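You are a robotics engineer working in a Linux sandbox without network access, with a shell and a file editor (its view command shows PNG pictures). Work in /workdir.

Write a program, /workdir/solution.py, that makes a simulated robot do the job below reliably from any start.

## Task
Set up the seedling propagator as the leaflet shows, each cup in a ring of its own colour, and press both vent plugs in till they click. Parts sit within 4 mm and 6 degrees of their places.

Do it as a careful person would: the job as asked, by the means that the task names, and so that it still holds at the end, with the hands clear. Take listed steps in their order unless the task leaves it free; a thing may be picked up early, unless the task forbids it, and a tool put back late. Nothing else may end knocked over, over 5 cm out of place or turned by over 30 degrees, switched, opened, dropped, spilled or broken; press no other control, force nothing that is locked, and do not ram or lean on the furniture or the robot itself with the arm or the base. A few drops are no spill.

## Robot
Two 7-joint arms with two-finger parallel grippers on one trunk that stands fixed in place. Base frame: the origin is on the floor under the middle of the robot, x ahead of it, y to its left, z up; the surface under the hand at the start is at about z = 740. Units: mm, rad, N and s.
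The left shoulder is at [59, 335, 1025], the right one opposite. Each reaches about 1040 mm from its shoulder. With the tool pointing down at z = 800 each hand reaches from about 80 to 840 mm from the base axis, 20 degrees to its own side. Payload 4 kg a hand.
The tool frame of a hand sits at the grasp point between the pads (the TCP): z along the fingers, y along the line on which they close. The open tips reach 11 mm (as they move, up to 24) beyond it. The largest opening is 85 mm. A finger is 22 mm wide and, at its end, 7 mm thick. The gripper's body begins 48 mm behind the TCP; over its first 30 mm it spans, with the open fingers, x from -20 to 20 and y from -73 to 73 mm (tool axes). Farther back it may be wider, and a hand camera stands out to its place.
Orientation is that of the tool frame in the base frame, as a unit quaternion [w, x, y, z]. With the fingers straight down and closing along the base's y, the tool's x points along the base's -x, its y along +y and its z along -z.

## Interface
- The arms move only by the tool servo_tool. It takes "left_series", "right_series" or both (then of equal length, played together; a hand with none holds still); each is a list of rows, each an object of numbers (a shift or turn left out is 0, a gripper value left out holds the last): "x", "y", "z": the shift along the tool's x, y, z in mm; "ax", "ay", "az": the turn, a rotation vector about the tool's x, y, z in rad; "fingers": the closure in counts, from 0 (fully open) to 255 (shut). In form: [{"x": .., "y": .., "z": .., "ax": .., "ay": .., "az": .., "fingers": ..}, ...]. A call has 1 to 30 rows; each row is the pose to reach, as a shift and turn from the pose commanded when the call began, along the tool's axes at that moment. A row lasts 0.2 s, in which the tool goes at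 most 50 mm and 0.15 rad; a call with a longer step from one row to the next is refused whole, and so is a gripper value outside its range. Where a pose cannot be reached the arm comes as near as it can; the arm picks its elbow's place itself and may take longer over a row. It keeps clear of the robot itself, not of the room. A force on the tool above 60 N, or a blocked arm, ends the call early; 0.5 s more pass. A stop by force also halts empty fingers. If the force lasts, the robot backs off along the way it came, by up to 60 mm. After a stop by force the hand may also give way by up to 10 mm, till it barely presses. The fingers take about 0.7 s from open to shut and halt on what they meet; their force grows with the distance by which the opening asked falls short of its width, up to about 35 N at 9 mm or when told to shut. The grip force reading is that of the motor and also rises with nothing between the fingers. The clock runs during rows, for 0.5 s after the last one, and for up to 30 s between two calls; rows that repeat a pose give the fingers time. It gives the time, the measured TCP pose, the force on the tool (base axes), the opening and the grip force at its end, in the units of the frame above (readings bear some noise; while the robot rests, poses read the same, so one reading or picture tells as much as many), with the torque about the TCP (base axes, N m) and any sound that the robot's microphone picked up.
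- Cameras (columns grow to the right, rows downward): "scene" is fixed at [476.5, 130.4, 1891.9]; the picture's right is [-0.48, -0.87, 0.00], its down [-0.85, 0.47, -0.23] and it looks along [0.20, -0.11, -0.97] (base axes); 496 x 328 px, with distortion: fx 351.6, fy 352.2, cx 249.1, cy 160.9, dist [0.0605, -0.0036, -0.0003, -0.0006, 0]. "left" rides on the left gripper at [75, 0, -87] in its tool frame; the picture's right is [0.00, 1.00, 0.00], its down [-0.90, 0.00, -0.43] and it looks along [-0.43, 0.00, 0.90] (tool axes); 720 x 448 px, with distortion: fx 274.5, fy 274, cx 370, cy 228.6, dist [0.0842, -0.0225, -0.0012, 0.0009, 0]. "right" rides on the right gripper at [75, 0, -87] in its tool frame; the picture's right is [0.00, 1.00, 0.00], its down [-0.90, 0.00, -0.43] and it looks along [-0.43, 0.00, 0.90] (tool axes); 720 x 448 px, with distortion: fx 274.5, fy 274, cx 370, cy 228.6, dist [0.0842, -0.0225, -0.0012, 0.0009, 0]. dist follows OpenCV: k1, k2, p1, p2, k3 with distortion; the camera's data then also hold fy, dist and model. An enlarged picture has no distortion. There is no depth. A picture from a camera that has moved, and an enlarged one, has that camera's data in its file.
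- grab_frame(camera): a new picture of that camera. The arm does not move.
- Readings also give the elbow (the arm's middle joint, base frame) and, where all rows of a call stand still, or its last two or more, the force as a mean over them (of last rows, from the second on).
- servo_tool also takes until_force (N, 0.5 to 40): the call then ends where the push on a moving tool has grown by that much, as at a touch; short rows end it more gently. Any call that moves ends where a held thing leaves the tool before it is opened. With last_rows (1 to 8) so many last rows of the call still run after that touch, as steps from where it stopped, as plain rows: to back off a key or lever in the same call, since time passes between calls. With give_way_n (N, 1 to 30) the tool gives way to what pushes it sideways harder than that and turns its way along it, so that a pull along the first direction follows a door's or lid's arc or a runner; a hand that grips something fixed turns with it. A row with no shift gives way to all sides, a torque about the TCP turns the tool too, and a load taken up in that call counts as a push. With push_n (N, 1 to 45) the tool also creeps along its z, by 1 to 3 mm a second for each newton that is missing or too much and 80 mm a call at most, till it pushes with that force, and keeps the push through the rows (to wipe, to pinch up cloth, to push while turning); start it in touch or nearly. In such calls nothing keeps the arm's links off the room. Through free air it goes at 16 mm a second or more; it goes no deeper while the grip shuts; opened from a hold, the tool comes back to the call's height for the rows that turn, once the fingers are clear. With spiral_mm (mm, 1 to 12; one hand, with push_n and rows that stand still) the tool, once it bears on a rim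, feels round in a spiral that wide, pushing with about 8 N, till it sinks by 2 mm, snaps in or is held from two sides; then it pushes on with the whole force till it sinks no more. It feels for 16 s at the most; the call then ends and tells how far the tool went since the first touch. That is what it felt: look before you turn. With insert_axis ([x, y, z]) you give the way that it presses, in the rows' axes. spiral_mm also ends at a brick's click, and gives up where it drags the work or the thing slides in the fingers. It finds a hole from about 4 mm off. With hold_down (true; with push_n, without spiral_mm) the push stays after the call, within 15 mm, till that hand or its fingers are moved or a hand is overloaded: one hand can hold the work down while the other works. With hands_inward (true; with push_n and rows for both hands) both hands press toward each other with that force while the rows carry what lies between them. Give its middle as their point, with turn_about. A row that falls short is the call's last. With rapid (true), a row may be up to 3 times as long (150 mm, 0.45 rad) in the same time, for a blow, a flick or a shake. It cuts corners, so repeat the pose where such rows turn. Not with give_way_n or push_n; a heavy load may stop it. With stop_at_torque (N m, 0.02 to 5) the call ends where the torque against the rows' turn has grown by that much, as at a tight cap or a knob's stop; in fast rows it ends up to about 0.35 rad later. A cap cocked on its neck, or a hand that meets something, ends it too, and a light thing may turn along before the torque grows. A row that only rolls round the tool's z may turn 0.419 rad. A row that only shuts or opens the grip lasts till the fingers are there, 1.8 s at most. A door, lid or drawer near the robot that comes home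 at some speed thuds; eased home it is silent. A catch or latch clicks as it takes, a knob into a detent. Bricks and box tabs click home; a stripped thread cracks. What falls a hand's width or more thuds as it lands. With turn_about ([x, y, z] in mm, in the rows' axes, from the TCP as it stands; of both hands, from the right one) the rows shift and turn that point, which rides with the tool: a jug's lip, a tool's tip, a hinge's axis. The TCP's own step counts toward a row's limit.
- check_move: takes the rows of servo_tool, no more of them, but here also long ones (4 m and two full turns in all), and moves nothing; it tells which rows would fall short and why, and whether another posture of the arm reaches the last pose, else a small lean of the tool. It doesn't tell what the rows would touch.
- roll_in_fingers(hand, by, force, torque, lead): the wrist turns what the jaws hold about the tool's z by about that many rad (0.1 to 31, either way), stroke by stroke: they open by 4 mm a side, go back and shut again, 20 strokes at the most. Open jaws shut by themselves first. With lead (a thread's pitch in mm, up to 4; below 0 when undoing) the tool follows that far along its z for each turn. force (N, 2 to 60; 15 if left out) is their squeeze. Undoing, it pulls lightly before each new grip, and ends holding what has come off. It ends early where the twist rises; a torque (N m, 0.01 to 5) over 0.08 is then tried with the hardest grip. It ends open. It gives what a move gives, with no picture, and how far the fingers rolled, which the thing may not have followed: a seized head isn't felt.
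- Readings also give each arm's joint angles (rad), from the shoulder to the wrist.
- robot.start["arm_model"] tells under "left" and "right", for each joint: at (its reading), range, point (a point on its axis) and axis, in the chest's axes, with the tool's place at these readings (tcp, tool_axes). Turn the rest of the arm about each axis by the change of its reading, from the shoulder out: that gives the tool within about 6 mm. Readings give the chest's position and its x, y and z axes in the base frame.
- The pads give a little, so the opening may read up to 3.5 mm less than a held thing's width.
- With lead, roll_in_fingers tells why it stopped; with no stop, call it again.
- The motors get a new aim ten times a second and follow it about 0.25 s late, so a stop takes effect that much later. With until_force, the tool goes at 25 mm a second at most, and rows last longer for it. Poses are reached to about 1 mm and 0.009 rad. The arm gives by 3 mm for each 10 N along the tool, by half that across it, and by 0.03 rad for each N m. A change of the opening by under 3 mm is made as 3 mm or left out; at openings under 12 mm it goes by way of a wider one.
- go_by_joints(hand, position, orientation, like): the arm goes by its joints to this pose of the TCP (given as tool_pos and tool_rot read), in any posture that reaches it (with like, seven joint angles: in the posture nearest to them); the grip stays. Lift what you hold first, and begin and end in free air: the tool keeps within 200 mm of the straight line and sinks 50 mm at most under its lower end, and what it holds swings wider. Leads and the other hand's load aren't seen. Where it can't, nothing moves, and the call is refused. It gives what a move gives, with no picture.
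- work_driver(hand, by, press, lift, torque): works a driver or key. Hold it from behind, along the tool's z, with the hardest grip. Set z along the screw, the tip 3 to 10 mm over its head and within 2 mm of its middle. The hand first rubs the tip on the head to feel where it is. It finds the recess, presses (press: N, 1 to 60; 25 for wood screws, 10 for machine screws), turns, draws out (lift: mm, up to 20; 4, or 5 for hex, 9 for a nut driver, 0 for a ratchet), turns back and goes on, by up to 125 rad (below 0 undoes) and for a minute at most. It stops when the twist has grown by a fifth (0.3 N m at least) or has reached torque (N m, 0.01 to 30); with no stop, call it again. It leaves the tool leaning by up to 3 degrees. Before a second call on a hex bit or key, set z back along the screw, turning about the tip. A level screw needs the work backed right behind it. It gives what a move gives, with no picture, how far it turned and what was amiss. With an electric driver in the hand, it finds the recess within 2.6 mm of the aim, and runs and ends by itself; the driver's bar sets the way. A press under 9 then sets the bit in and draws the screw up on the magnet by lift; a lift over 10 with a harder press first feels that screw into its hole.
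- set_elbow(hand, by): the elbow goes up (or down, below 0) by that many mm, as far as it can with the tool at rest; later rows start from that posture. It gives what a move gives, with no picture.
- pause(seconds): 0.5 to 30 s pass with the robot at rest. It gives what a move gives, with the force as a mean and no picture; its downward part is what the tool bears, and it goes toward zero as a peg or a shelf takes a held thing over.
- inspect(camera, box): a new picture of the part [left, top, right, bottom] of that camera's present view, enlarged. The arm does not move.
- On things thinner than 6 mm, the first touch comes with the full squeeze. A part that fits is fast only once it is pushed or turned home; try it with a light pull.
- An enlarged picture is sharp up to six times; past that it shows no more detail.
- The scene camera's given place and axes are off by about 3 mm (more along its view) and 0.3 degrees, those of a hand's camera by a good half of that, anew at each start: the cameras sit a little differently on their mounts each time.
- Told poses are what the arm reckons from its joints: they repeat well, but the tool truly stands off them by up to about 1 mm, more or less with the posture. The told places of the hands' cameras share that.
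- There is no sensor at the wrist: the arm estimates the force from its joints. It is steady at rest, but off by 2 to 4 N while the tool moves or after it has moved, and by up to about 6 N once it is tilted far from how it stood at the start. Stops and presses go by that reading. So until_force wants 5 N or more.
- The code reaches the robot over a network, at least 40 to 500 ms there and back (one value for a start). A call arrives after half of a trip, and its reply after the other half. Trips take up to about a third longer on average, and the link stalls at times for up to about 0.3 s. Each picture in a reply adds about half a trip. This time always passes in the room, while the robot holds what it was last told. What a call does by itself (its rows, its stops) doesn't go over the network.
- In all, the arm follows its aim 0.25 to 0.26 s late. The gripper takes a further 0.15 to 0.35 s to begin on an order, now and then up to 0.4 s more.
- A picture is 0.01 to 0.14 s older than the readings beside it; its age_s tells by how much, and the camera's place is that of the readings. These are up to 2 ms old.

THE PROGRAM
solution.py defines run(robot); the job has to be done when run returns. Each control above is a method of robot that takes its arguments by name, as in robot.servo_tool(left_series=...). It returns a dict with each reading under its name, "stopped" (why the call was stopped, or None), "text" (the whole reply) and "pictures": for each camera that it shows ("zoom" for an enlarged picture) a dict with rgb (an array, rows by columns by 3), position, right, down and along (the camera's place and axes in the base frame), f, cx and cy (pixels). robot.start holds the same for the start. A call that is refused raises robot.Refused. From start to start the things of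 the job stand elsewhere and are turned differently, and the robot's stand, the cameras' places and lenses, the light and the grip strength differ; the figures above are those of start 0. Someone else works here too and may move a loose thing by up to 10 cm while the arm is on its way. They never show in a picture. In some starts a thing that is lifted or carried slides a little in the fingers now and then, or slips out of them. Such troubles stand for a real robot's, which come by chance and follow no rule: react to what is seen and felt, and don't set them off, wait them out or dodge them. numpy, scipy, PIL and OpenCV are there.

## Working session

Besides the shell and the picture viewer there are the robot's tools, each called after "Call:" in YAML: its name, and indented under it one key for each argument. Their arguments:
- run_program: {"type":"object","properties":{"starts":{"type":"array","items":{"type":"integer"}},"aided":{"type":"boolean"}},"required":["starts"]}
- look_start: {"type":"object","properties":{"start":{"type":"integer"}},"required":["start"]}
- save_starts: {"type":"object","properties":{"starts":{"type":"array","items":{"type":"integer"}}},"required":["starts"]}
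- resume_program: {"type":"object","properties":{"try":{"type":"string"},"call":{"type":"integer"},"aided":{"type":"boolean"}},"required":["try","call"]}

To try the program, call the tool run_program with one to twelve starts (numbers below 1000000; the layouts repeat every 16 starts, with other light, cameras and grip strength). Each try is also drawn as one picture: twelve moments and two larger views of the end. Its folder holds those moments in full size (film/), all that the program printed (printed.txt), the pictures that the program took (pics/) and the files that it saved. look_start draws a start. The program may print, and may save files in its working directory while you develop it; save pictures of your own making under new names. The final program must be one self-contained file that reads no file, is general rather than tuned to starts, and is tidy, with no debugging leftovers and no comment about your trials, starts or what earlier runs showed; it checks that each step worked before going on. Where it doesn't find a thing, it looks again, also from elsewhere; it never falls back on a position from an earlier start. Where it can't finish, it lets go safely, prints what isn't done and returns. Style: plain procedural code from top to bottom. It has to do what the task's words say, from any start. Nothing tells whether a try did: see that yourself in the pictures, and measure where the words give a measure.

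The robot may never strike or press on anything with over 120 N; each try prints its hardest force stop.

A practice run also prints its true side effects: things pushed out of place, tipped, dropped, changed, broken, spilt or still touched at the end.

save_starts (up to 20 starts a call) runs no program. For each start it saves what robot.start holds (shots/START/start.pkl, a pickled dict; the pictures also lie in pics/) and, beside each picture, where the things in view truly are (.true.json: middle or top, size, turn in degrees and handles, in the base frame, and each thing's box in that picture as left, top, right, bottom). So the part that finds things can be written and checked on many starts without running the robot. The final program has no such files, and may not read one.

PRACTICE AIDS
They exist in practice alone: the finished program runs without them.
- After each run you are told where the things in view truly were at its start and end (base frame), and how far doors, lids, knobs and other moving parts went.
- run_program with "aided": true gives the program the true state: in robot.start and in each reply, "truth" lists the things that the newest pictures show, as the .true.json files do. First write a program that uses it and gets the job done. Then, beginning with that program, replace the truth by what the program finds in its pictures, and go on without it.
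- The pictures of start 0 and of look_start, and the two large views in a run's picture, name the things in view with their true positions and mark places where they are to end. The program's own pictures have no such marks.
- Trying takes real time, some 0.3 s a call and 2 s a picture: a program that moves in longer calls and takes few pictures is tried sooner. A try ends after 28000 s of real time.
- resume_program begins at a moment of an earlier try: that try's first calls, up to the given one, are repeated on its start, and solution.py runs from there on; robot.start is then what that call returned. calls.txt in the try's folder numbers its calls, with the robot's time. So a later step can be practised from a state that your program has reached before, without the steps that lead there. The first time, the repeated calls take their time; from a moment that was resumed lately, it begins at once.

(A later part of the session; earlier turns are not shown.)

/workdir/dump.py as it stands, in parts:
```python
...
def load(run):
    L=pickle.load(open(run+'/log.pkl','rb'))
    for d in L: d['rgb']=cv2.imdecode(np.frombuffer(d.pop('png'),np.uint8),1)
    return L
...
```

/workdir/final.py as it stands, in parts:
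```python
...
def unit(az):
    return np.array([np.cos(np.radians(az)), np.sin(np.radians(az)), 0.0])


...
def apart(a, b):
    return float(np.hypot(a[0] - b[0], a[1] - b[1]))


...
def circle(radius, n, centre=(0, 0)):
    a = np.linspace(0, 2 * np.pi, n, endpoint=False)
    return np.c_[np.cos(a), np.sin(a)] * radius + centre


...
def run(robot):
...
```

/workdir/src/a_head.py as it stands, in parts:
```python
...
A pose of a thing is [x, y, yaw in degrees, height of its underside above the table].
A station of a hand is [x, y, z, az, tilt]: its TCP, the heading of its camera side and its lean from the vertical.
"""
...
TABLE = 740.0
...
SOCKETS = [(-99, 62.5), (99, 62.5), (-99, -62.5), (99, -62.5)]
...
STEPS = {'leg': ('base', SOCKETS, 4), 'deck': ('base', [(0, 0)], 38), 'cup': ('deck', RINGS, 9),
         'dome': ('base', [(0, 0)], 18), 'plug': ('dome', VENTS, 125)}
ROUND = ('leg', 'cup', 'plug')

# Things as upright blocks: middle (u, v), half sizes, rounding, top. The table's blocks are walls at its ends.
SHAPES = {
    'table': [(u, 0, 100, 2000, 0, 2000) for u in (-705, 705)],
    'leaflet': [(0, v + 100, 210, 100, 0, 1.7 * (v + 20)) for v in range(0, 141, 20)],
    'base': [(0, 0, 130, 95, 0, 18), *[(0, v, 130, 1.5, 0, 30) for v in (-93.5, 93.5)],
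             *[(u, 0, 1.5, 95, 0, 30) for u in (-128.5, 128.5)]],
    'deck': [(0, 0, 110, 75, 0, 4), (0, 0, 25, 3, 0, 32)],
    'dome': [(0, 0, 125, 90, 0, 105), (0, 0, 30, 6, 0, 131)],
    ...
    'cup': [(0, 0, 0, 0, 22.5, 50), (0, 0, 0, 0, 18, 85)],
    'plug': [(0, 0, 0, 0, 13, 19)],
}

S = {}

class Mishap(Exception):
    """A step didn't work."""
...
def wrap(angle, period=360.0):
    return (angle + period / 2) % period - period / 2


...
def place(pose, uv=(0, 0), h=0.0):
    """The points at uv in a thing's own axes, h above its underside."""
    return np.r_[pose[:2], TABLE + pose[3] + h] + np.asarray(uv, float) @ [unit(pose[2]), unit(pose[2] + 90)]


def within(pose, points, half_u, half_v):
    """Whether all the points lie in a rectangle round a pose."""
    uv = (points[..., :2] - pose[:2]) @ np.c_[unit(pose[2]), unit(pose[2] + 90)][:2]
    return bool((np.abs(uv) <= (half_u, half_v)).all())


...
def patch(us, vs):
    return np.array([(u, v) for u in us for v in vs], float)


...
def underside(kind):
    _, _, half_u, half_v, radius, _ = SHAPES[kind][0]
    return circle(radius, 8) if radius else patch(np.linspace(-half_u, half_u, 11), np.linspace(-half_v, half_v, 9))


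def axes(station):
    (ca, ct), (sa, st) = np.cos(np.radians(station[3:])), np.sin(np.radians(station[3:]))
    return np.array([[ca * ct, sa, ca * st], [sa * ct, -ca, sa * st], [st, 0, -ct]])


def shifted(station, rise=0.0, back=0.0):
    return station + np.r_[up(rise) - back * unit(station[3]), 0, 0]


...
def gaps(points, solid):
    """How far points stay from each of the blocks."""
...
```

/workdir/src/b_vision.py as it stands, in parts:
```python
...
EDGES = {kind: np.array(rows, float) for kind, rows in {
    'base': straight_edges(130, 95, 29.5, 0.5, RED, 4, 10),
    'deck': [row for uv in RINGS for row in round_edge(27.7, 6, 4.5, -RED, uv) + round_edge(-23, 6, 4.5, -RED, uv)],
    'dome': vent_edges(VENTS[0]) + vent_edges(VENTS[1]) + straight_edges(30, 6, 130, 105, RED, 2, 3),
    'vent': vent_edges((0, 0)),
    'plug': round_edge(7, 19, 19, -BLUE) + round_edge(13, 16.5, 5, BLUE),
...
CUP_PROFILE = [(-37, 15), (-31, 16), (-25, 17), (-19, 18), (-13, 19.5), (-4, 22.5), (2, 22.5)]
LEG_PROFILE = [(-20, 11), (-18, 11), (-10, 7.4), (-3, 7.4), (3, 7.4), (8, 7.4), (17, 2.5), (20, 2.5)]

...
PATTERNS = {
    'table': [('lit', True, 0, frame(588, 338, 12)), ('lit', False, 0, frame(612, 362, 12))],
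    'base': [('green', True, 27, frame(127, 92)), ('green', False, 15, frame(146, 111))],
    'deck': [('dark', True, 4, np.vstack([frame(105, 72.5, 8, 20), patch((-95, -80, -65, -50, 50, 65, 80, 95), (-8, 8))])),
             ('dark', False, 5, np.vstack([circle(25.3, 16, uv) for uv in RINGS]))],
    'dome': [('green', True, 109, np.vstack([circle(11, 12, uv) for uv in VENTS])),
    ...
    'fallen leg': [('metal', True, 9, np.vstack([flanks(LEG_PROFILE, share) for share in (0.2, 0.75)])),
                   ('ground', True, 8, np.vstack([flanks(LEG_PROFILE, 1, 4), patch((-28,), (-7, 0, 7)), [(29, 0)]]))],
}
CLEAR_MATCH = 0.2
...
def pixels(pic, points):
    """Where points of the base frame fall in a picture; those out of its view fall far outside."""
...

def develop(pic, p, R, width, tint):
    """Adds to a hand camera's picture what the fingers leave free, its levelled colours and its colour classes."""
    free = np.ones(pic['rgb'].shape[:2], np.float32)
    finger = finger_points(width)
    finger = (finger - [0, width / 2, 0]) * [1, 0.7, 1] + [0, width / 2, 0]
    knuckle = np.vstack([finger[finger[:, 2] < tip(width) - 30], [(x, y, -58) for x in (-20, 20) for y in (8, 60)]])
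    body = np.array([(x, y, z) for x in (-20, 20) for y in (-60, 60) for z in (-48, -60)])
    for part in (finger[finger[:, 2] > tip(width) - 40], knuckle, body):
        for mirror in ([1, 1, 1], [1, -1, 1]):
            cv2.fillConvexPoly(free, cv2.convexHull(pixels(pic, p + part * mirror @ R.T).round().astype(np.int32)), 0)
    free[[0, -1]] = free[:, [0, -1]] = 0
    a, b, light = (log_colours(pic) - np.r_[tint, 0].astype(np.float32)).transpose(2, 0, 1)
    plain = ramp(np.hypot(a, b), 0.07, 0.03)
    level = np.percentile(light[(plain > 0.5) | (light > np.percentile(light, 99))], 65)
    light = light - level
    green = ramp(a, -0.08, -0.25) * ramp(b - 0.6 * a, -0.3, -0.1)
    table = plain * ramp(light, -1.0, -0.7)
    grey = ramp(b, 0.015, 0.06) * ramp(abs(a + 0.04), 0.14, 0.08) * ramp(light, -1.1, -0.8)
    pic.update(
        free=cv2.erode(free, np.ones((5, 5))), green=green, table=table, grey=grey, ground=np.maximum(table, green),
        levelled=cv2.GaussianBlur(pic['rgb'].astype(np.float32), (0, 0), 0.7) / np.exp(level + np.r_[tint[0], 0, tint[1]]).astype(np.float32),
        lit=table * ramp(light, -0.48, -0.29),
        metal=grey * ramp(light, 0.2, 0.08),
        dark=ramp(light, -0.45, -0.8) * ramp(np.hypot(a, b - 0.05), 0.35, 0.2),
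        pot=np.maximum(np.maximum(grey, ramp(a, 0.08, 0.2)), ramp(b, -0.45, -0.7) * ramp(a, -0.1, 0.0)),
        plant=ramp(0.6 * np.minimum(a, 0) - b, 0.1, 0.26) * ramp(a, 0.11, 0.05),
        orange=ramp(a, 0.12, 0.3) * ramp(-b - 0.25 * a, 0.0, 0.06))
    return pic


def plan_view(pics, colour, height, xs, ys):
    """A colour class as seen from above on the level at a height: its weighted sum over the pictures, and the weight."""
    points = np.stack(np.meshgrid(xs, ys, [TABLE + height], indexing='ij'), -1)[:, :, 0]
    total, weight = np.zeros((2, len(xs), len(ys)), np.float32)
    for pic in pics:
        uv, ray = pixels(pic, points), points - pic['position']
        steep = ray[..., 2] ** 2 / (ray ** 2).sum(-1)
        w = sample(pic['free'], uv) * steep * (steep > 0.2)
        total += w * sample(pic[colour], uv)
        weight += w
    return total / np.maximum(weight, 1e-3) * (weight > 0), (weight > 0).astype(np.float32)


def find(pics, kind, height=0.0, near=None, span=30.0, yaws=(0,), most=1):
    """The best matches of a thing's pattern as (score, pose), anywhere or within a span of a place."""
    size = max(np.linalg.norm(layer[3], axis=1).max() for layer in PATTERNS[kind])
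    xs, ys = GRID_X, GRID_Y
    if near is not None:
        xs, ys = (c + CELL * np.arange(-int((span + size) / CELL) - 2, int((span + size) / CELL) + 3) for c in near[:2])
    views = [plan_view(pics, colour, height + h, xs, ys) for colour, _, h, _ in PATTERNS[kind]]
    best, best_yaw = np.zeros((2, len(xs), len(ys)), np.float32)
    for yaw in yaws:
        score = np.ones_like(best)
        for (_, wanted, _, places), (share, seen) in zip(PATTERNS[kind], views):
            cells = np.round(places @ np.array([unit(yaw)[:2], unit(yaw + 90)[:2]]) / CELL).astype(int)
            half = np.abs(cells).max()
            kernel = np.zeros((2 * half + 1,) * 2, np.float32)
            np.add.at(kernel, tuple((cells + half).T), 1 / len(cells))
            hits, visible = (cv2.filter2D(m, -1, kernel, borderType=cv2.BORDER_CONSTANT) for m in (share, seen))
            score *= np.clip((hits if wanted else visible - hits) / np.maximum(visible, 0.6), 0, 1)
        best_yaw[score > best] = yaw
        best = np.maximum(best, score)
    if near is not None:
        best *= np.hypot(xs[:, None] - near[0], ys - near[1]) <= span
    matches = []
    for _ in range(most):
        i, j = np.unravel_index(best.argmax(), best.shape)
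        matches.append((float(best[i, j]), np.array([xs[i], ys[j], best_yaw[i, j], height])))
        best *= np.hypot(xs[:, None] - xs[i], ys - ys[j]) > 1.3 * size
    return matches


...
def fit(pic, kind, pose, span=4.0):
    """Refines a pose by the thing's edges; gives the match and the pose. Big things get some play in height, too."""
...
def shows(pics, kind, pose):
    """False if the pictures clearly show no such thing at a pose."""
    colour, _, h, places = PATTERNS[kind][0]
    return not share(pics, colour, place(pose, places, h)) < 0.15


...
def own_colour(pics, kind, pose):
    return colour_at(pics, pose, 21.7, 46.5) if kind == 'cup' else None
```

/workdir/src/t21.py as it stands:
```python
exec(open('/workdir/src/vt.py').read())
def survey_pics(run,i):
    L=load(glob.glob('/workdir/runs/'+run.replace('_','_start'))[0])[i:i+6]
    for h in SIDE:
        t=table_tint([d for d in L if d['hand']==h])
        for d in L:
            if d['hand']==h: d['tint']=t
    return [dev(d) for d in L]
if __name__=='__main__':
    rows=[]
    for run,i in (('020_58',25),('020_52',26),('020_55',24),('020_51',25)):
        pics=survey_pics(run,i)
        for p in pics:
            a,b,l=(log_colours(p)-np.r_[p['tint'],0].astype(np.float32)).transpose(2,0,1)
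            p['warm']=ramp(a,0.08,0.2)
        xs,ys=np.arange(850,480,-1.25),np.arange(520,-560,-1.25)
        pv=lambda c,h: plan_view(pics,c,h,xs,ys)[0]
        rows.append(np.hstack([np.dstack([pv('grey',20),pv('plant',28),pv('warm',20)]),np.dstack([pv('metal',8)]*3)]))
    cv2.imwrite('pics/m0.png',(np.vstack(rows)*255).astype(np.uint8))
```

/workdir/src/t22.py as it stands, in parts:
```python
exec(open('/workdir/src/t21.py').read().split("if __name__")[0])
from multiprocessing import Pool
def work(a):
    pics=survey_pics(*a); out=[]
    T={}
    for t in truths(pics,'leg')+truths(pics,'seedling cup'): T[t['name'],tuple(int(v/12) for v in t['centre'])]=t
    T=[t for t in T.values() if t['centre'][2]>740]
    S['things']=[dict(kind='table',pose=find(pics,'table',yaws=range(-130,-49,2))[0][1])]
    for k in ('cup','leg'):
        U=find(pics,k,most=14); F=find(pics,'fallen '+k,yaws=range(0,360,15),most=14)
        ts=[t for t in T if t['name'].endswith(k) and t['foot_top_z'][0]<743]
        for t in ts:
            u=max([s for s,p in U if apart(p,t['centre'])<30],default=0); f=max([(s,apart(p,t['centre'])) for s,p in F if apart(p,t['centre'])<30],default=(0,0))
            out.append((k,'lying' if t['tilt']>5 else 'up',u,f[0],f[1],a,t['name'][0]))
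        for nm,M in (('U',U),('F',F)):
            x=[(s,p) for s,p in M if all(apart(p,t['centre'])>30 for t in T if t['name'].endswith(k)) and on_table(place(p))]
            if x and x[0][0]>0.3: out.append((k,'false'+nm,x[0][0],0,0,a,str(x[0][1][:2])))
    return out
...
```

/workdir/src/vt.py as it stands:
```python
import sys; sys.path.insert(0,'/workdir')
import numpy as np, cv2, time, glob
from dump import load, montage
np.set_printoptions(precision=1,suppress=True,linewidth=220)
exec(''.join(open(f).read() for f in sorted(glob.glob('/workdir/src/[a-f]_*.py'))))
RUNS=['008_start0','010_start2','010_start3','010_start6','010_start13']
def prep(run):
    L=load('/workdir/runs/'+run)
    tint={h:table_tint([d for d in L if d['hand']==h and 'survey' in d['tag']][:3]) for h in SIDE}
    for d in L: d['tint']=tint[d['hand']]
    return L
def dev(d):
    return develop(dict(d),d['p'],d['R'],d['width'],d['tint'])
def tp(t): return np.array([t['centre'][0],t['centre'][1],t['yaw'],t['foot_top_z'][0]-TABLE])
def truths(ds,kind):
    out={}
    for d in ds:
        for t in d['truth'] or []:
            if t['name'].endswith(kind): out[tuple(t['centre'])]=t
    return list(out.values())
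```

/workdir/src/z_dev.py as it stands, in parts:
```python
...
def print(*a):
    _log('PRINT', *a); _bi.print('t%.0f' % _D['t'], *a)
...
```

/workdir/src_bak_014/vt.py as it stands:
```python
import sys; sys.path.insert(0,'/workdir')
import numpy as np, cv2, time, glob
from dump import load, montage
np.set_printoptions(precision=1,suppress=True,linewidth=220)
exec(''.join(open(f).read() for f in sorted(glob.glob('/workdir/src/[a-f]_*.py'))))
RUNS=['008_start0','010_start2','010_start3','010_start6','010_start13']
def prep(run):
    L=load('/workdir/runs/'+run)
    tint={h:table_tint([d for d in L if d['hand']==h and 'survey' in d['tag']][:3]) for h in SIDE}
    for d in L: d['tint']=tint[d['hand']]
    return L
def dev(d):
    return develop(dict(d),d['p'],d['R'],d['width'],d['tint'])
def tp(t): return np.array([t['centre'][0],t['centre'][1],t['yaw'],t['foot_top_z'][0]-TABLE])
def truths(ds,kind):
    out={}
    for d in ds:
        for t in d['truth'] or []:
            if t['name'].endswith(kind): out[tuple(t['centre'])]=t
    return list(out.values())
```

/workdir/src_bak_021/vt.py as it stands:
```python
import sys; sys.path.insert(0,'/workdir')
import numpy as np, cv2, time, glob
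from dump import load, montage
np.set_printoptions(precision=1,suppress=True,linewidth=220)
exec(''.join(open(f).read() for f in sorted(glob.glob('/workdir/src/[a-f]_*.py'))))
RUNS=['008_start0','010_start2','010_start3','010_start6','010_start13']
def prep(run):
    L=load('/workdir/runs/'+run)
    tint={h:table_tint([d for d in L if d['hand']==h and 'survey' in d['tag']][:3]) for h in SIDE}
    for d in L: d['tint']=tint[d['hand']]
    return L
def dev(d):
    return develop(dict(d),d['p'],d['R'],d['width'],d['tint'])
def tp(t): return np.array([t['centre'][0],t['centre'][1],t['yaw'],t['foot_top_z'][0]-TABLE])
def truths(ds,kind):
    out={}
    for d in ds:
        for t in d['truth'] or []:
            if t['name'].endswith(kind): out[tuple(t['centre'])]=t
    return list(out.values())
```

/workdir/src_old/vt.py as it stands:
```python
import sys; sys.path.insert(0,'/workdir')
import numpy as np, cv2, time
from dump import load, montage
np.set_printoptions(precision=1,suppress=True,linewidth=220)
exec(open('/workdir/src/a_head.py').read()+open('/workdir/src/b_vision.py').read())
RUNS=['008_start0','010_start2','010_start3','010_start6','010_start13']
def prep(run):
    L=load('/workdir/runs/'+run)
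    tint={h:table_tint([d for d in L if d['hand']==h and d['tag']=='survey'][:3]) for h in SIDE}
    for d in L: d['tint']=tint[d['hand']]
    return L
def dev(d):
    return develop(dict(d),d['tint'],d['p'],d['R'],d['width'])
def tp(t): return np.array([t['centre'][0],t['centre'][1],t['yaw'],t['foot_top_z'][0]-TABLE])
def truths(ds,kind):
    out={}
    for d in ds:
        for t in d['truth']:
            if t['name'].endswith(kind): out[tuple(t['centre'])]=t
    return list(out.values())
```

View /workdir/pics/m0.png

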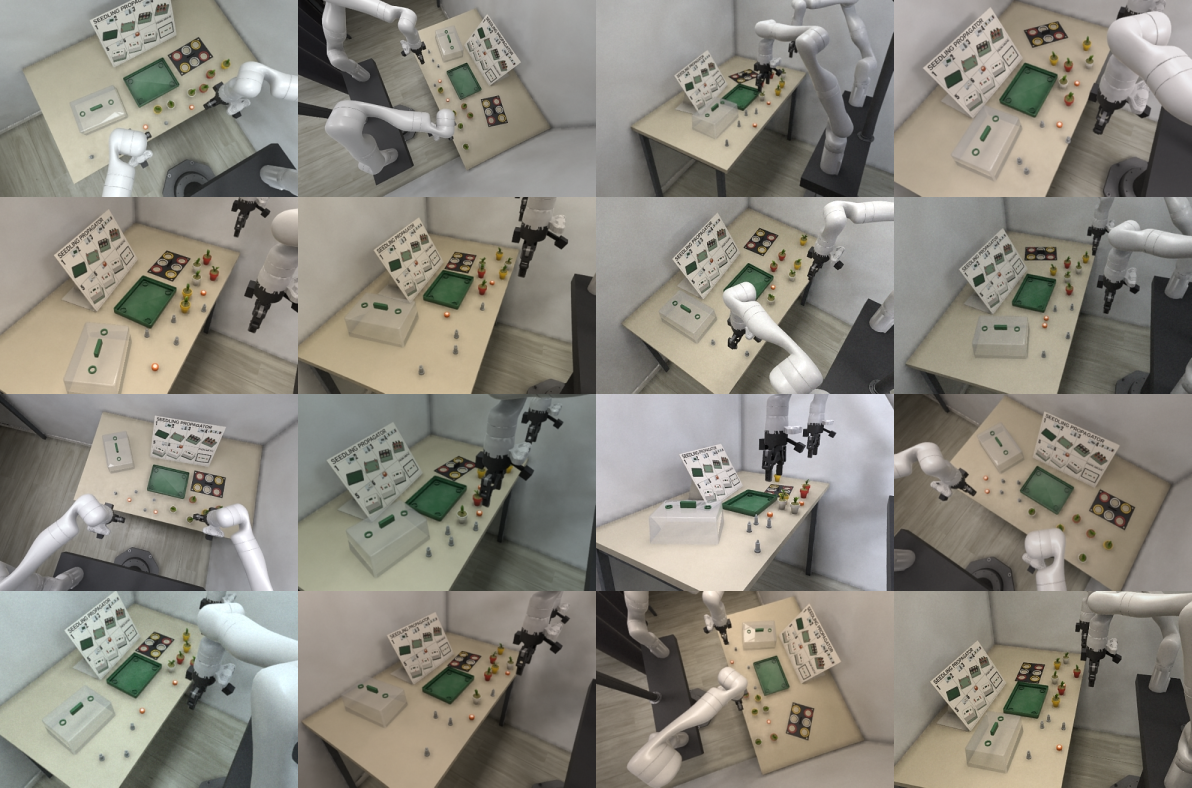

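```bash
cd /workdir && cp -r src src_bak_023 && cat > src/t23.py <<'E'
exec(open('/workdir/src/t21.py').read().split("if __name__")[0])
from multiprocessing import Pool
PATTERNS['cup2']=PATTERNS['cup']+[('pot',True,46.5,circle(21.5,24))]
def scores(pics,k,c,span=22):
    u=find(pics,k,0,c,span)[0]; f=find(pics,'fallen '+k,0,c,span+8,yaws=range(0,360,10))[0]
    u2=find(pics,'cup2',0,c,span)[0][0] if k=='cup' else 0
    return u[0],u2,f[0]
def work(a):
    out=[]
    if isinstance(a,tuple):
        pics=survey_pics(*a); T={}
        for t in truths(pics,'leg')+truths(pics,'seedling cup'): T[t['name'],tuple(int(v/12) for v in t['centre'])]=t
        for t in T.values():
            if t['centre'][2]>740 and t['foot_top_z'][0]<743:
                k=t['name'][-3:]; out.append(('survey',k,'lying' if t['tilt']>5 else 'up',*scores(pics,k,np.array(t['centre'][:2],float)),a))
        return out
    L=load(glob.glob('/workdir/runs/'+a.replace('_','_start'))[0])
    for i,d in enumerate(L):
        tag=d['tag'].split()
        if len(tag)>1 and tag[1]=='close':
            c=np.array(tag[2:4],float); ts=[t for t in d['truth'] if t['tilt']>5 and t['name'][-3:] in('cup','leg')]
            if not ts: continue
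            t=min(ts,key=lambda t:apart(t['centre'],c)); k=t['name'][-3:]
            if apart(t['centre'],c)<40: out.append(('close%d'%round(d['tilt']),k,'lying',*scores([dev(d)],k,np.array(t['centre'][:2],float)),(a,i)))
        elif tag[0]=='pick/look' and tag[1] in('cup','leg') and d['p'][2]>830:
            k=tag[1]; ts=[t for t in d['truth'] if t['name'][-3:]==k and t['foot_top_z'][0]<743]
            if not ts: continue
            aim=d['p']+30*unit(d['az']); t=min(ts,key=lambda t:apart(t['centre'],aim))
            if apart(t['centre'],aim)<35: out.append(('pick',k,'lying' if t['tilt']>5 else 'up',*scores([dev(d)],k,np.array(t['centre'][:2],float)),(a,i)))
    return out
if __name__=='__main__':
    A=[('020_51',25),('020_51',31),('020_52',26),('020_53',26),('020_55',24),('020_57',23),('020_58',25),('020_58',31),('016_38',49),('016_40',49),('016_42',16),('022_76',41),('022_76',49)]+[('022_%d'%s,0) for s in (63,64,65,66,68,73,75,76)]
    A+=['020_%d'%s for s in (51,52,53,55,57,58)]+['022_%d'%s for s in (63,64,65,66,68,73,75,76)]+['016_42','016_38','016_40']
    R=sum(Pool(2).map(work,A),[]); import pickle; pickle.dump(R,open('cls.pkl','wb'))
    for key in sorted({r[:3] for r in R}):
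        X=[r for r in R if r[:3]==key]; V=100*np.array([r[3:6] for r in X])
        print(key,len(X),'U',np.percentile(V[:,0],(0,50,100)),'U2',np.percentile(V[:,1],(0,50,100)),'F',np.percentile(V[:,2],(0,50,100)),'F-U',np.percentile(V[:,2]-V[:,0],(0,50,100)),'F-U2',np.percentile(V[:,2]-V[:,1],(0,10,50,100)))
E
time python3 src/t23.py
```

```text
('close-20', 'cup', 'lying') 12 U [27.9 54.9 75.1] U2 [ 7.  20.9 34.8] F [54.1 77.3 93.7] F-U [ 0.2 17.7 50.5] F-U2 [38.5 43.  53.1 82.9]
('close-20', 'leg', 'lying') 12 U [57.3 71.  84.5] U2 [0. 0. 0.] F [70.2 89.5 98.7] F-U [ 2.4 18.1 38.6] F-U2 [70.2 76.1 89.5 98.7]
('close30', 'cup', 'lying') 19 U [35.2 47.7 56.2] U2 [13.1 17.4 38.3] F [62.7 86.8 92.5] F-U [15.  37.9 49.2] F-U2 [24.5 58.1 67.  75.4]
('close30', 'leg', 'lying') 13 U [77.5 80.9 83.4] U2 [0. 0. 0.] F [85.9 95.7 98.7] F-U [ 5.1 15.7 19.1] F-U2 [85.9 88.1 95.7 98.7]
('close31', 'leg', 'lying') 1 U [72.4 72.4 72.4] U2 [0. 0. 0.] F [83.5 83.5 83.5] F-U [11. 11. 11.] F-U2 [83.5 83.5 83.5 83.5]
('close45', 'cup', 'lying') 21 U [28.2 50.3 65.4] U2 [10.  19.6 28.9] F [44.6 83.1 98.5] F-U [ 4.4 40.2 53. ] F-U2 [15.8 52.3 67.  80.1]
('close45', 'leg', 'lying') 16 U [68.5 82.2 84.3] U2 [0. 0. 0.] F [ 83.2  96.5 100. ] F-U [ 3.1 14.  22.1] F-U2 [ 83.2  86.1  96.5 100. ]
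('pick', 'cup', 'lying') 4 U [55.2 56.  56.8] U2 [17.4 22.8 26.6] F [83.6 88.8 97.3] F-U [28.2 32.1 42.2] F-U2 [57.  58.7 66.1 80. ]
('pick', 'cup', 'up') 88 U [ 85.8  97.8 100. ] U2 [ 5.  36.6 90.8] F [ 5.4 16.3 76.7] F-U [-93.2 -80.1 -23.1] F-U2 [-69.3 -60.  -20.3  22.5]
('pick', 'leg', 'lying') 1 U [82.3 82.3 82.3] U2 [0. 0. 0.] F [96.1 96.1 96.1] F-U [13.9 13.9 13.9] F-U2 [96.1 96.1 96.1 96.1]
('pick', 'leg', 'up') 63 U [ 90.9  99.9 100. ] U2 [0. 0. 0.] F [49.1 53.7 65.9] F-U [-50.2 -45.8 -33.7] F-U2 [49.1 50.4 53.7 65.9]
('survey', 'cup', 'lying') 35 U [28.7 45.1 63.7] U2 [ 8.3 14.8 23. ] F [31.2 62.5 82.1] F-U [-14.5  17.1  33.5] F-U2 [11.6 35.8 46.7 67.7]
('survey', 'cup', 'up') 69 U [72.4 84.2 92.2] U2 [14.2 29.4 74.8] F [ 6.3 21.3 48.6] F-U [-83.7 -61.1 -32.4] F-U2 [-50.5 -41.4 -11.6  11.2]
('survey', 'leg', 'lying') 24 U [43.  61.1 73.5] U2 [0. 0. 0.] F [67.  81.6 94.3] F-U [ 1.9 21.  38. ] F-U2 [67.  72.3 81.6 94.3]
('survey', 'leg', 'up') 41 U [65.2 85.7 92.5] U2 [0. 0. 0.] F [42.7 58.  68.8] F-U [-39.7 -28.   -3.8] F-U2 [42.7 50.9 58.  68.8]
real	0m37.149s
user	1m6.211s
sys	0m3.945s
```

```bash
cd /workdir && python3 - <<'E'
import re
def sub(f,a,b,n=1):
    s=open(f).read(); assert s.count(a)>=1,(f,a); open(f,'w').write(s.replace(a,b,n))
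f='src/a_head.py'
sub(f,"""ROUND = ('leg', 'cup', 'plug')
""","""ROUND = ('leg', 'cup', 'plug')
BIG = ('deck', 'dome')
FALLEN = {'fallen leg': 'leg', 'fallen cup': 'cup'}
""")
sub(f,"""A station of a hand""","""That of a fallen part lies under the spot where it is gripped, with the yaw toward its top.
A station of a hand""")
sub(f,"The table's blocks are walls at its ends.","The table's block is the wall at its right end.")
sub(f,"""[(u, 0, 100, 2000, 0, 2000) for u in (-705, 705)]""","""[(705, 0, 100, 2000, 0, 2000)]""")
sub(f,"""    'base': [(0, 0, 130, 95, 0, 18), *[(0, v, 130, 1.5, 0, 30) for v in (-93.5, 93.5)],
             *[(u, 0, 1.5, 95, 0, 30) for u in (-128.5, 128.5)]],
""","""    'base': [(0, 0, 130, 95, 0, 4), *[(u, v, 0, 0, 13, 11) for u, v in SOCKETS],
             *[(0, side * (95 - half), 130, half, 0, top) for side in (-1, 1) for half, top in ((1.5, 30), (5, 18))],
             *[(side * (130 - half), 0, half, 95, 0, top) for side in (-1, 1) for half, top in ((1.5, 30), (5, 18))]],
""")
sub(f,"""    'plug': [(0, 0, 0, 0, 13, 19)],
""","""    'plug': [(0, 0, 0, 0, 13, 19)],
    'fallen leg': [(0, 0, 24, 11, 0, 22)],
    'fallen cup': [(0, 0, 44, 22.5, 0, 46)],
""")
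sub(f,"""def axes(station):""","""def height(kind):
    return SHAPES[kind][-1][5]


def axes(station):""")
sub(f,"""def shifted(station""","""def holding(pose, az, tilt, middle):
    \"\"\"The station at which a point of the tool frame is at a pose.\"\"\"
    station = np.array([0.0, 0.0, 0.0, az, tilt])
    station[:3] = place(pose) - axes(station) @ middle
    return station


def shifted(station""")

f='src/b_vision.py'
sub(f,"LEG_PROFILE = [(-20, 11), (-18, 11), (-10, 7.4), (-3, 7.4), (3, 7.4), (8, 7.4), (17, 2.5), (20, 2.5)]",
      "LEG_PROFILE = [(-22, 11), (-20, 11), (-12, 7.4), (-5, 7.4), (1, 7.4), (6, 7.4), (15, 2.5), (18, 2.5)]")
sub(f,"patch((-28,), (-7, 0, 7)), [(29, 0)]","patch((-30,), (-7, 0, 7)), [(27, 0)]")
sub(f,"""def develop(pic""","""def hide(pic, points):
    \"\"\"Leaves what lies behind a solid with these corners out of account.\"\"\"
    cv2.fillConvexPoly(pic['free'], cv2.convexHull(pixels(pic, points).round().astype(np.int32)), 0)


def develop(pic""")
sub(f,"""    free = np.ones(pic['rgb'].shape[:2], np.float32)
""","""    pic['free'] = np.pad(np.ones(np.subtract(pic['rgb'].shape[:2], 2), np.float32), 1)
""")
sub(f,"""            cv2.fillConvexPoly(free, cv2.convexHull(pixels(pic, p + part * mirror @ R.T).round().astype(np.int32)), 0)
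    free[[0, -1]] = free[:, [0, -1]] = 0
""","""            hide(pic, p + part * mirror @ R.T)
""")
sub(f,"free=cv2.erode(free, np.ones((5, 5)))","free=cv2.erode(pic['free'], np.ones((5, 5)))")
s=open(f).read()
s=s.replace("def plan_view(pics, colour, height, xs, ys)","def plan_view(pics, colour, h, xs, ys)").replace("[TABLE + height], indexing","[TABLE + h], indexing")
s=s.replace("def find(pics, kind, height=0.0,","def find(pics, kind, level=0.0,").replace("colour, height + h, xs","colour, level + h, xs").replace("best_yaw[i, j], height]","best_yaw[i, j], level]")
open(f,'w').write(s)
E
cat > src/c_world.py <<'E'


# ---------------------------------------------------------------- what stands where

def things(*kinds):
    return [thing for thing in S['things'] if thing['kind'] in kinds]


def the(kind):
    return things(kind)[0]


def fitted(kind):
    return [thing for thing in things(kind) if thing['slot'] is not None]


def open_slots(kind):
    taken = [thing['slot'] for thing in fitted(kind)]
    return [slot for slot in range(len(STEPS[kind][1])) if slot not in taken]


def slot_pose(kind, slot):
    _, places, level = STEPS[kind]
    base = the('base')['pose']
    return np.r_[place(base, places[slot])[:2], base[2], level]


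def slot_colour(kind, slot):
    return S['rings'][slot] if kind == 'cup' else None


def set_base(pose):
    """Notes where the base is, and with it all that has been fitted."""
    base = the('base')
    base['pose'] = np.r_[pose[:2], base['pose'][2] + wrap(pose[2] - base['pose'][2], 180), 0]
    for thing in S['things']:
        if thing['slot'] is not None:
            thing['pose'] = slot_pose(thing['kind'], thing['slot'])


def on_table(points):
    return within(the('table')['pose'], points, 595, 345)


def blocks_of(some):
    """Things as blocks: x, y, yaw, half sizes, rounding and top of each."""
    rows = [(*place(thing['pose'], (u, v))[:2], thing['pose'][2], *size, TABLE + thing['pose'][3] + top)
            for thing in some for u, v, *size, top in SHAPES[thing['kind']]]
    return np.array(rows, float).reshape(-1, 7)


def blocks(but=None):
    """All that a hand has to keep off."""
    return blocks_of(thing for thing in S['things'] if thing is not but)


def sightings(pics, part, near=None, span=None, but=None):
    """Parts of a kind, upright or fallen, that the pictures show where nothing else is known to be; the clearest first."""
    base, matches = the('base')['pose'], []
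    for kind, level in product([part] + [kind for kind in FALLEN if FALLEN[kind] == part], (0, STEPS[part][2])):
        yaws = (0,) if kind in ROUND else range(-180, 0, 3) if kind in BIG else range(0, 360, 6 if but else 15)
        where = (base, 150) if level and near is None else (near, span)
        matches += [(score, kind, pose) for score, pose in find(pics, kind, level, *where, yaws, most=12)
                    if score > 0.3 and within(base, pose, 130, 95) == (level > 0)]
    found = []
    for score, kind, pose in sorted(matches, key=lambda match: -match[0]):
        core = place(pose, 0.6 * underside(kind), 0.6 * height(kind))
        if on_table(core) and gaps(core, np.vstack([blocks(but), blocks_of(found)])).min() > 0:
            found.append(dict(kind=kind, pose=pose, colour=own_colour(pics, kind, pose), slot=None, score=score))
    return found


def missing(pics):
    """The fitted parts that ought to be in plain view, and aren't there."""
    exposed = 'leg' if open_slots('deck') else 'cup' if open_slots('dome') else 'plug'
    return [thing for thing in fitted(exposed) if not shows(pics, exposed, thing['pose'])]


def take_stock(pics):
    """Lists anew all that isn't fitted yet."""
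    for kind in ('table', 'leaflet', 'base'):
        yaws = range(-180, 0, 3) if kind == 'base' else range(-130, -49, 2)
        poses = [pose for score, pose in find(pics, kind, yaws=yaws, most=10)
                 if score > 0.3 and (kind == 'table' or on_table(place(pose, (0, 150 if kind == 'leaflet' else 0))))]
        if not things(kind):
            if not poses:
                raise Mishap('the %s was not found' % kind)
            S['things'].append(dict(kind=kind, pose=poses[0], slot=None))
        elif poses and kind == 'base':
            set_base(poses[0])
        elif poses:
            the(kind)['pose'] = poses[0]
    for thing in missing(pics):
        thing['slot'] = None
    S['things'] = things('table', 'leaflet', 'base') + [thing for part in STEPS for thing in fitted(part)]
    for part in BIG + ROUND:
        if open_slots(part):
            S['things'] += sightings(pics, part)[:len(open_slots(part))]


def stray_in(pic, near):
    """The kind of a part that the picture clearly shows where none is known to be."""
    for part in STEPS:
        if open_slots(part) and any(seen['score'] > 0.7 for seen in sightings([pic], part, near, 200)):
            return part
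    return None


def locate(pic, kind, pose, span):
    """The exact pose of a thing that stands within a span of where it was; None if the picture doesn't show it."""
    yaws = (0,) if kind in ROUND else pose[2] + np.arange(-30, 31, 3)
    rough = find([pic], kind, pose[3], pose, span, yaws)[0][1]
    match, exact = max((fit(pic, kind, start, 6.0) for start in (pose, rough)), key=lambda result: result[0])
    return exact if match > CLEAR_MATCH else None


def lens_scale(pics):
    """By how much a camera's focal length is off: with the right one, its pictures agree on where the round parts are."""
    scales = np.arange(0.97, 1.03, 0.001)
    discord = 50 * abs(scales - 1)
    for thing in things(*ROUND):
        places = []
        for pic in pics:
            match, pose = fit(pic, thing['kind'], thing['pose'], 9.0)
            ray = place(pose, h=EDGES[thing['kind']][:, 4].mean()) - pic['position']
            rays = ray + np.outer(scales - 1, pic['along']) * (ray @ pic['along'])
            if match > 0.3:
                places.append(pic['position'] + rays * ray[2] / rays[:, 2:])
        if places:
            discord += np.linalg.norm(places - np.mean(places, 0), axis=-1).sum(0)
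    return scales[discord.argmin()]
E
cat > src/t24.py <<'E'
# take_stock on saved surveys, against truth
exec(open('/workdir/src/t21.py').read().split("if __name__")[0])
from multiprocessing import Pool
NAME={'leg':'deck leg','cup':'seedling cup','plug':'vent plug','deck':'cup deck','dome':'clear dome'}
def work(a):
    pics=survey_pics(*a); out=[]; S['things']=[]; t0=time.process_time()
    take_stock(pics); dt=time.process_time()-t0
    S['things']=things('table','leaflet','base'); tb=the('table')['pose']
    for part in BIG+ROUND:
        T={}
        for t in truths(pics,NAME[part]): T[t['name'],tuple(int(v/12) for v in t['centre'])]=t
        T=[t for t in T.values() if t['centre'][2]>740]; seen=sightings(pics,part); used=[]
        for s in seen:
            c=[t for t in T if apart(t['centre'],s['pose'])<28]
            if c and not any(c[0] is u for u in used):
                used+=c; ok=(c[0]['tilt']>5)==(s['kind'] in FALLEN)
                out.append((part,'true' if ok else 'form',s['score'],a,s['kind'],s['pose'],s['pose'][0]-(tb[0]-350))); S['things'].append(s)
            else: out.append((part,'false',s['score'],a,s['kind'],s['pose'],s['pose'][0]-(tb[0]-350)))
        for t in T:
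            if not any(t is u for u in used): out.append((part,'missed',0,a,t['tilt'],t['centre'],0))
    return out,dt
if __name__=='__main__':
    A=[('020_51',25),('020_51',31),('020_52',26),('020_53',26),('020_55',24),('020_57',23),('020_58',25),('020_58',31),('016_42',16),('022_79',20),('022_67',22)]+[('022_%d'%s,0) for s in (63,64,65,66,67,68,73,75,76,79)]+[('016_%d'%s,0) for s in range(40,51)]+[('015_%d'%s,0) for s in range(32,38)]
    res=Pool(2).map(work,A); R=sum([r[0] for r in res],[]); print('cpu',np.mean([r[1] for r in res]))
    for key in sorted({r[:2] for r in R}):
        X=sorted([r for r in R if r[:2]==key],key=lambda r:r[2]*(1 if key[1]=='true' else -1)); print(key,len(X),'edge min %.0f'%min(r[6] for r in X))
        for r in X[:3 if key[1]=='true' else 8]: print('    %.2f'%r[2],*r[3:6],'%.0f'%r[6])
E
time python3 src/t24.py
```

```text
Still running in the background as job /tmp/bash_jobs.1000/83d3bbcb2111 (pid 6965).
```

```bash
cd /workdir; J=/tmp/bash_jobs.1000/83d3bbcb2111; ls $J; cat $J/rc 2>/dev/null; cut -c1-200 $J/stdout | head -70; tail -n 20 $J/stderr; ps aux | grep t24 | head
```

```text
pid
rc
stderr
stdout
waiter
0
cpu 21.942619190473685
('cup', 'false') 27 edge min 32
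    0.60 ('020_55', 24) cup [ 650. -410.    0.    0.] 110
    0.55 ('020_58', 31) cup [625.  167.5   0.    0. ] 135
    0.55 ('020_53', 26) cup [ 680. -325.    0.    0.] 188
    0.54 ('020_58', 25) cup [625.  167.5   0.    0. ] 135
    0.52 ('020_52', 26) cup [ 725. -410.    0.    0.] 180
    0.51 ('020_52', 26) cup [ 705. -155.    0.    0.] 160
    0.51 ('020_58', 31) cup [ 817.5 -502.5    0.     0. ] 328
    0.50 ('020_51', 25) cup [ 527.5 -167.5    0.     0. ] 35
('cup', 'form') 4 edge min 140
    0.68 ('020_53', 26) cup [ 710.  -202.5    0.     0. ] 218
    0.61 ('020_55', 24) cup [ 680. -130.    0.    0.] 140
    0.46 ('020_57', 23) cup [ 840.  -307.5    0.     0. ] 298
    0.33 ('020_51', 25) cup [637.5  47.5   0.    0. ] 145
('cup', 'true') 218 edge min 38
    0.39 ('020_51', 31) fallen cup [642.5  25.   90.    0. ] 150
    0.41 ('020_55', 24) fallen cup [ 785. -340.    0.    0.] 245
    0.49 ('020_58', 31) fallen cup [ 537.5 -272.5  255.     0. ] 48
('deck', 'false') 26 edge min 255
    0.35 ('020_55', 24) deck [1142.5 -620.  -180.     0. ] 602
    0.35 ('015_36', 0) deck [1135.  -617.5 -180.     0. ] 598
    0.34 ('016_46', 0) deck [1087.5 -622.5 -180.     0. ] 598
    0.33 ('020_51', 31) deck [ 750.  -522.5 -180.     0. ] 258
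    0.33 ('020_51', 25) deck [ 750.  -522.5 -180.     0. ] 258
    0.32 ('022_64', 0) deck [1087.5 -567.5 -180.     0. ] 598
    0.32 ('016_46', 0) deck [ 747.5 -622.5 -180.     0. ] 258
    0.32 ('022_79', 0) deck [ 810. -535.  -90.    0.] 320
('deck', 'true') 38 edge min 240
    0.71 ('022_67', 22) deck [ 867.5 -390.  -135.     0. ] 378
    0.71 ('020_58', 25) deck [ 730. -215.  -81.    0.] 240
    0.73 ('022_67', 0) deck [ 867.5 -390.  -135.     0. ] 378
('dome', 'false') 49 edge min 165
    0.40 ('016_47', 0) dome [ 822.5 -145.   -90.    18. ] 330
    0.40 ('022_64', 0) dome [ 822.5 -145.   -90.    18. ] 332
    0.40 ('016_40', 0) dome [ 822.5 -155.   -90.    18. ] 328
    0.40 ('020_53', 26) dome [822.5   2.5 -90.   18. ] 330
    0.40 ('020_58', 25) dome [820. 130. -90.  18.] 330
    0.40 ('016_46', 0) dome [ 820.  -182.5  -90.    18. ] 330
    0.40 ('015_32', 0) dome [ 825.  -142.5  -90.    18. ] 335
    0.40 ('016_44', 0) dome [ 820.  -217.5  -90.    18. ] 330
('dome', 'true') 38 edge min 258
    0.69 ('015_33', 0) dome [797.5 285.  -99.    0. ] 305
    0.74 ('015_34', 0) dome [767.5 325.  -90.    0. ] 275
    0.75 ('022_76', 0) dome [802.5 230.  -96.    0. ] 315
('leg', 'false') 111 edge min 30
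    0.74 ('020_51', 31) leg [585. 450.   0.   0.] 92
    0.73 ('020_55', 24) leg [570. 225.   0.   0.] 30
    0.72 ('020_53', 26) leg [567.5 430.    0.    0. ] 75
    0.72 ('020_58', 31) leg [542.5 495.    0.    0. ] 52
    0.72 ('020_58', 25) leg [542.5 495.    0.    0. ] 52
    0.72 ('020_51', 25) leg [585.  452.5   0.    0. ] 92
    0.69 ('020_57', 23) leg [657.5 140.    0.    0. ] 115
    0.69 ('020_53', 26) leg [612.5 292.5   0.    0. ] 120
('leg', 'form') 1 edge min 12
    0.52 ('020_52', 26) leg [ 557.5 -145.     0.     0. ] 12
('leg', 'missed') 3 edge min 0
    0.00 ('020_51', 25) 0 [503.0, 172.0, 762.0] 0
    0.00 ('020_51', 31) 0 [503.0, 172.0, 762.0] 0
    0.00 ('015_35', 0) 0 [503.0, 172.0, 762.0] 0
('leg', 'true') 146 edge min 12
    0.67 ('022_67', 22) leg [832.5 -95.    0.    4. ] 342
    0.67 ('020_55', 24) fallen leg [ 597.5 -102.5   45.     0. ] 58
    0.68 ('022_67', 22) leg [835.  102.5   0.    4. ] 345
('plug', 'form') 2 edge min 65
    0.33 ('020_53', 26) plug [557.5 -15.    0.    0. ] 65
    0.31 ('020_52', 26) plug [615.  327.5   0.    0. ] 70
('plug', 'missed') 1 edge min 0
    0.00 ('020_55', 24) 180 [829.0, 144.0, 749.0] 0
('plug', 'true') 68 edge min 25

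real	11m33.464s
user	20m51.305s
sys	0m53.219s
agent     7112  0.0  0.0   4320  2668 ?        S    21:31   0:00 grep t24
```

```bash
cd /workdir && python3 - <<'E'
def sub(f,a,b,n=1):
    s=open(f).read(); assert s.count(a)>=1,(f,a); open(f,'w').write(s.replace(a,b,n))
sub('src/a_head.py',"(0, 0, 24, 11, 0, 22)","(0, 0, 24, 11, 0, 28)")
sub('src/a_head.py',"(0, 0, 44, 22.5, 0, 46)","(0, 0, 44, 22.5, 0, 52)")
sub('src/c_world.py',"if on_table(core) and gaps","if on_table(pose) and gaps")
E
cat > src/t25.py <<'E'
exec(open('/workdir/src/t21.py').read().split("if __name__")[0])
import cProfile,pstats
pics=survey_pics('020_51',25); S['things']=[]
cProfile.run('take_stock(pics)','prof'); pstats.Stats('prof').sort_stats('tottime').print_stats(7)
E
timeout 200 python3 src/t25.py | cut -c1-150 | tail -15; python3 -c "import cv2; print(cv2.getNumThreads())"
```

```text
         89219 function calls in 16.049 seconds

   Ordered by: internal time
   List reduced from 131 to 7 due to restriction <7>

   ncalls  tottime  percall  cumtime  percall filename:lineno(function)
     2444   13.204    0.005   13.204    0.005 {filter2D}
      276    0.862    0.003    1.013    0.004 <string>:237(pixels)
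       17    0.504    0.030   16.021    0.942 <string>:319(find)
     1744    0.498    0.000    0.498    0.000 {method 'reduce' of 'numpy.ufunc' objects}
       44    0.436    0.010    2.189    0.050 <string>:306(plan_view)
      552    0.212    0.000    0.212    0.000 {remap}


2
```

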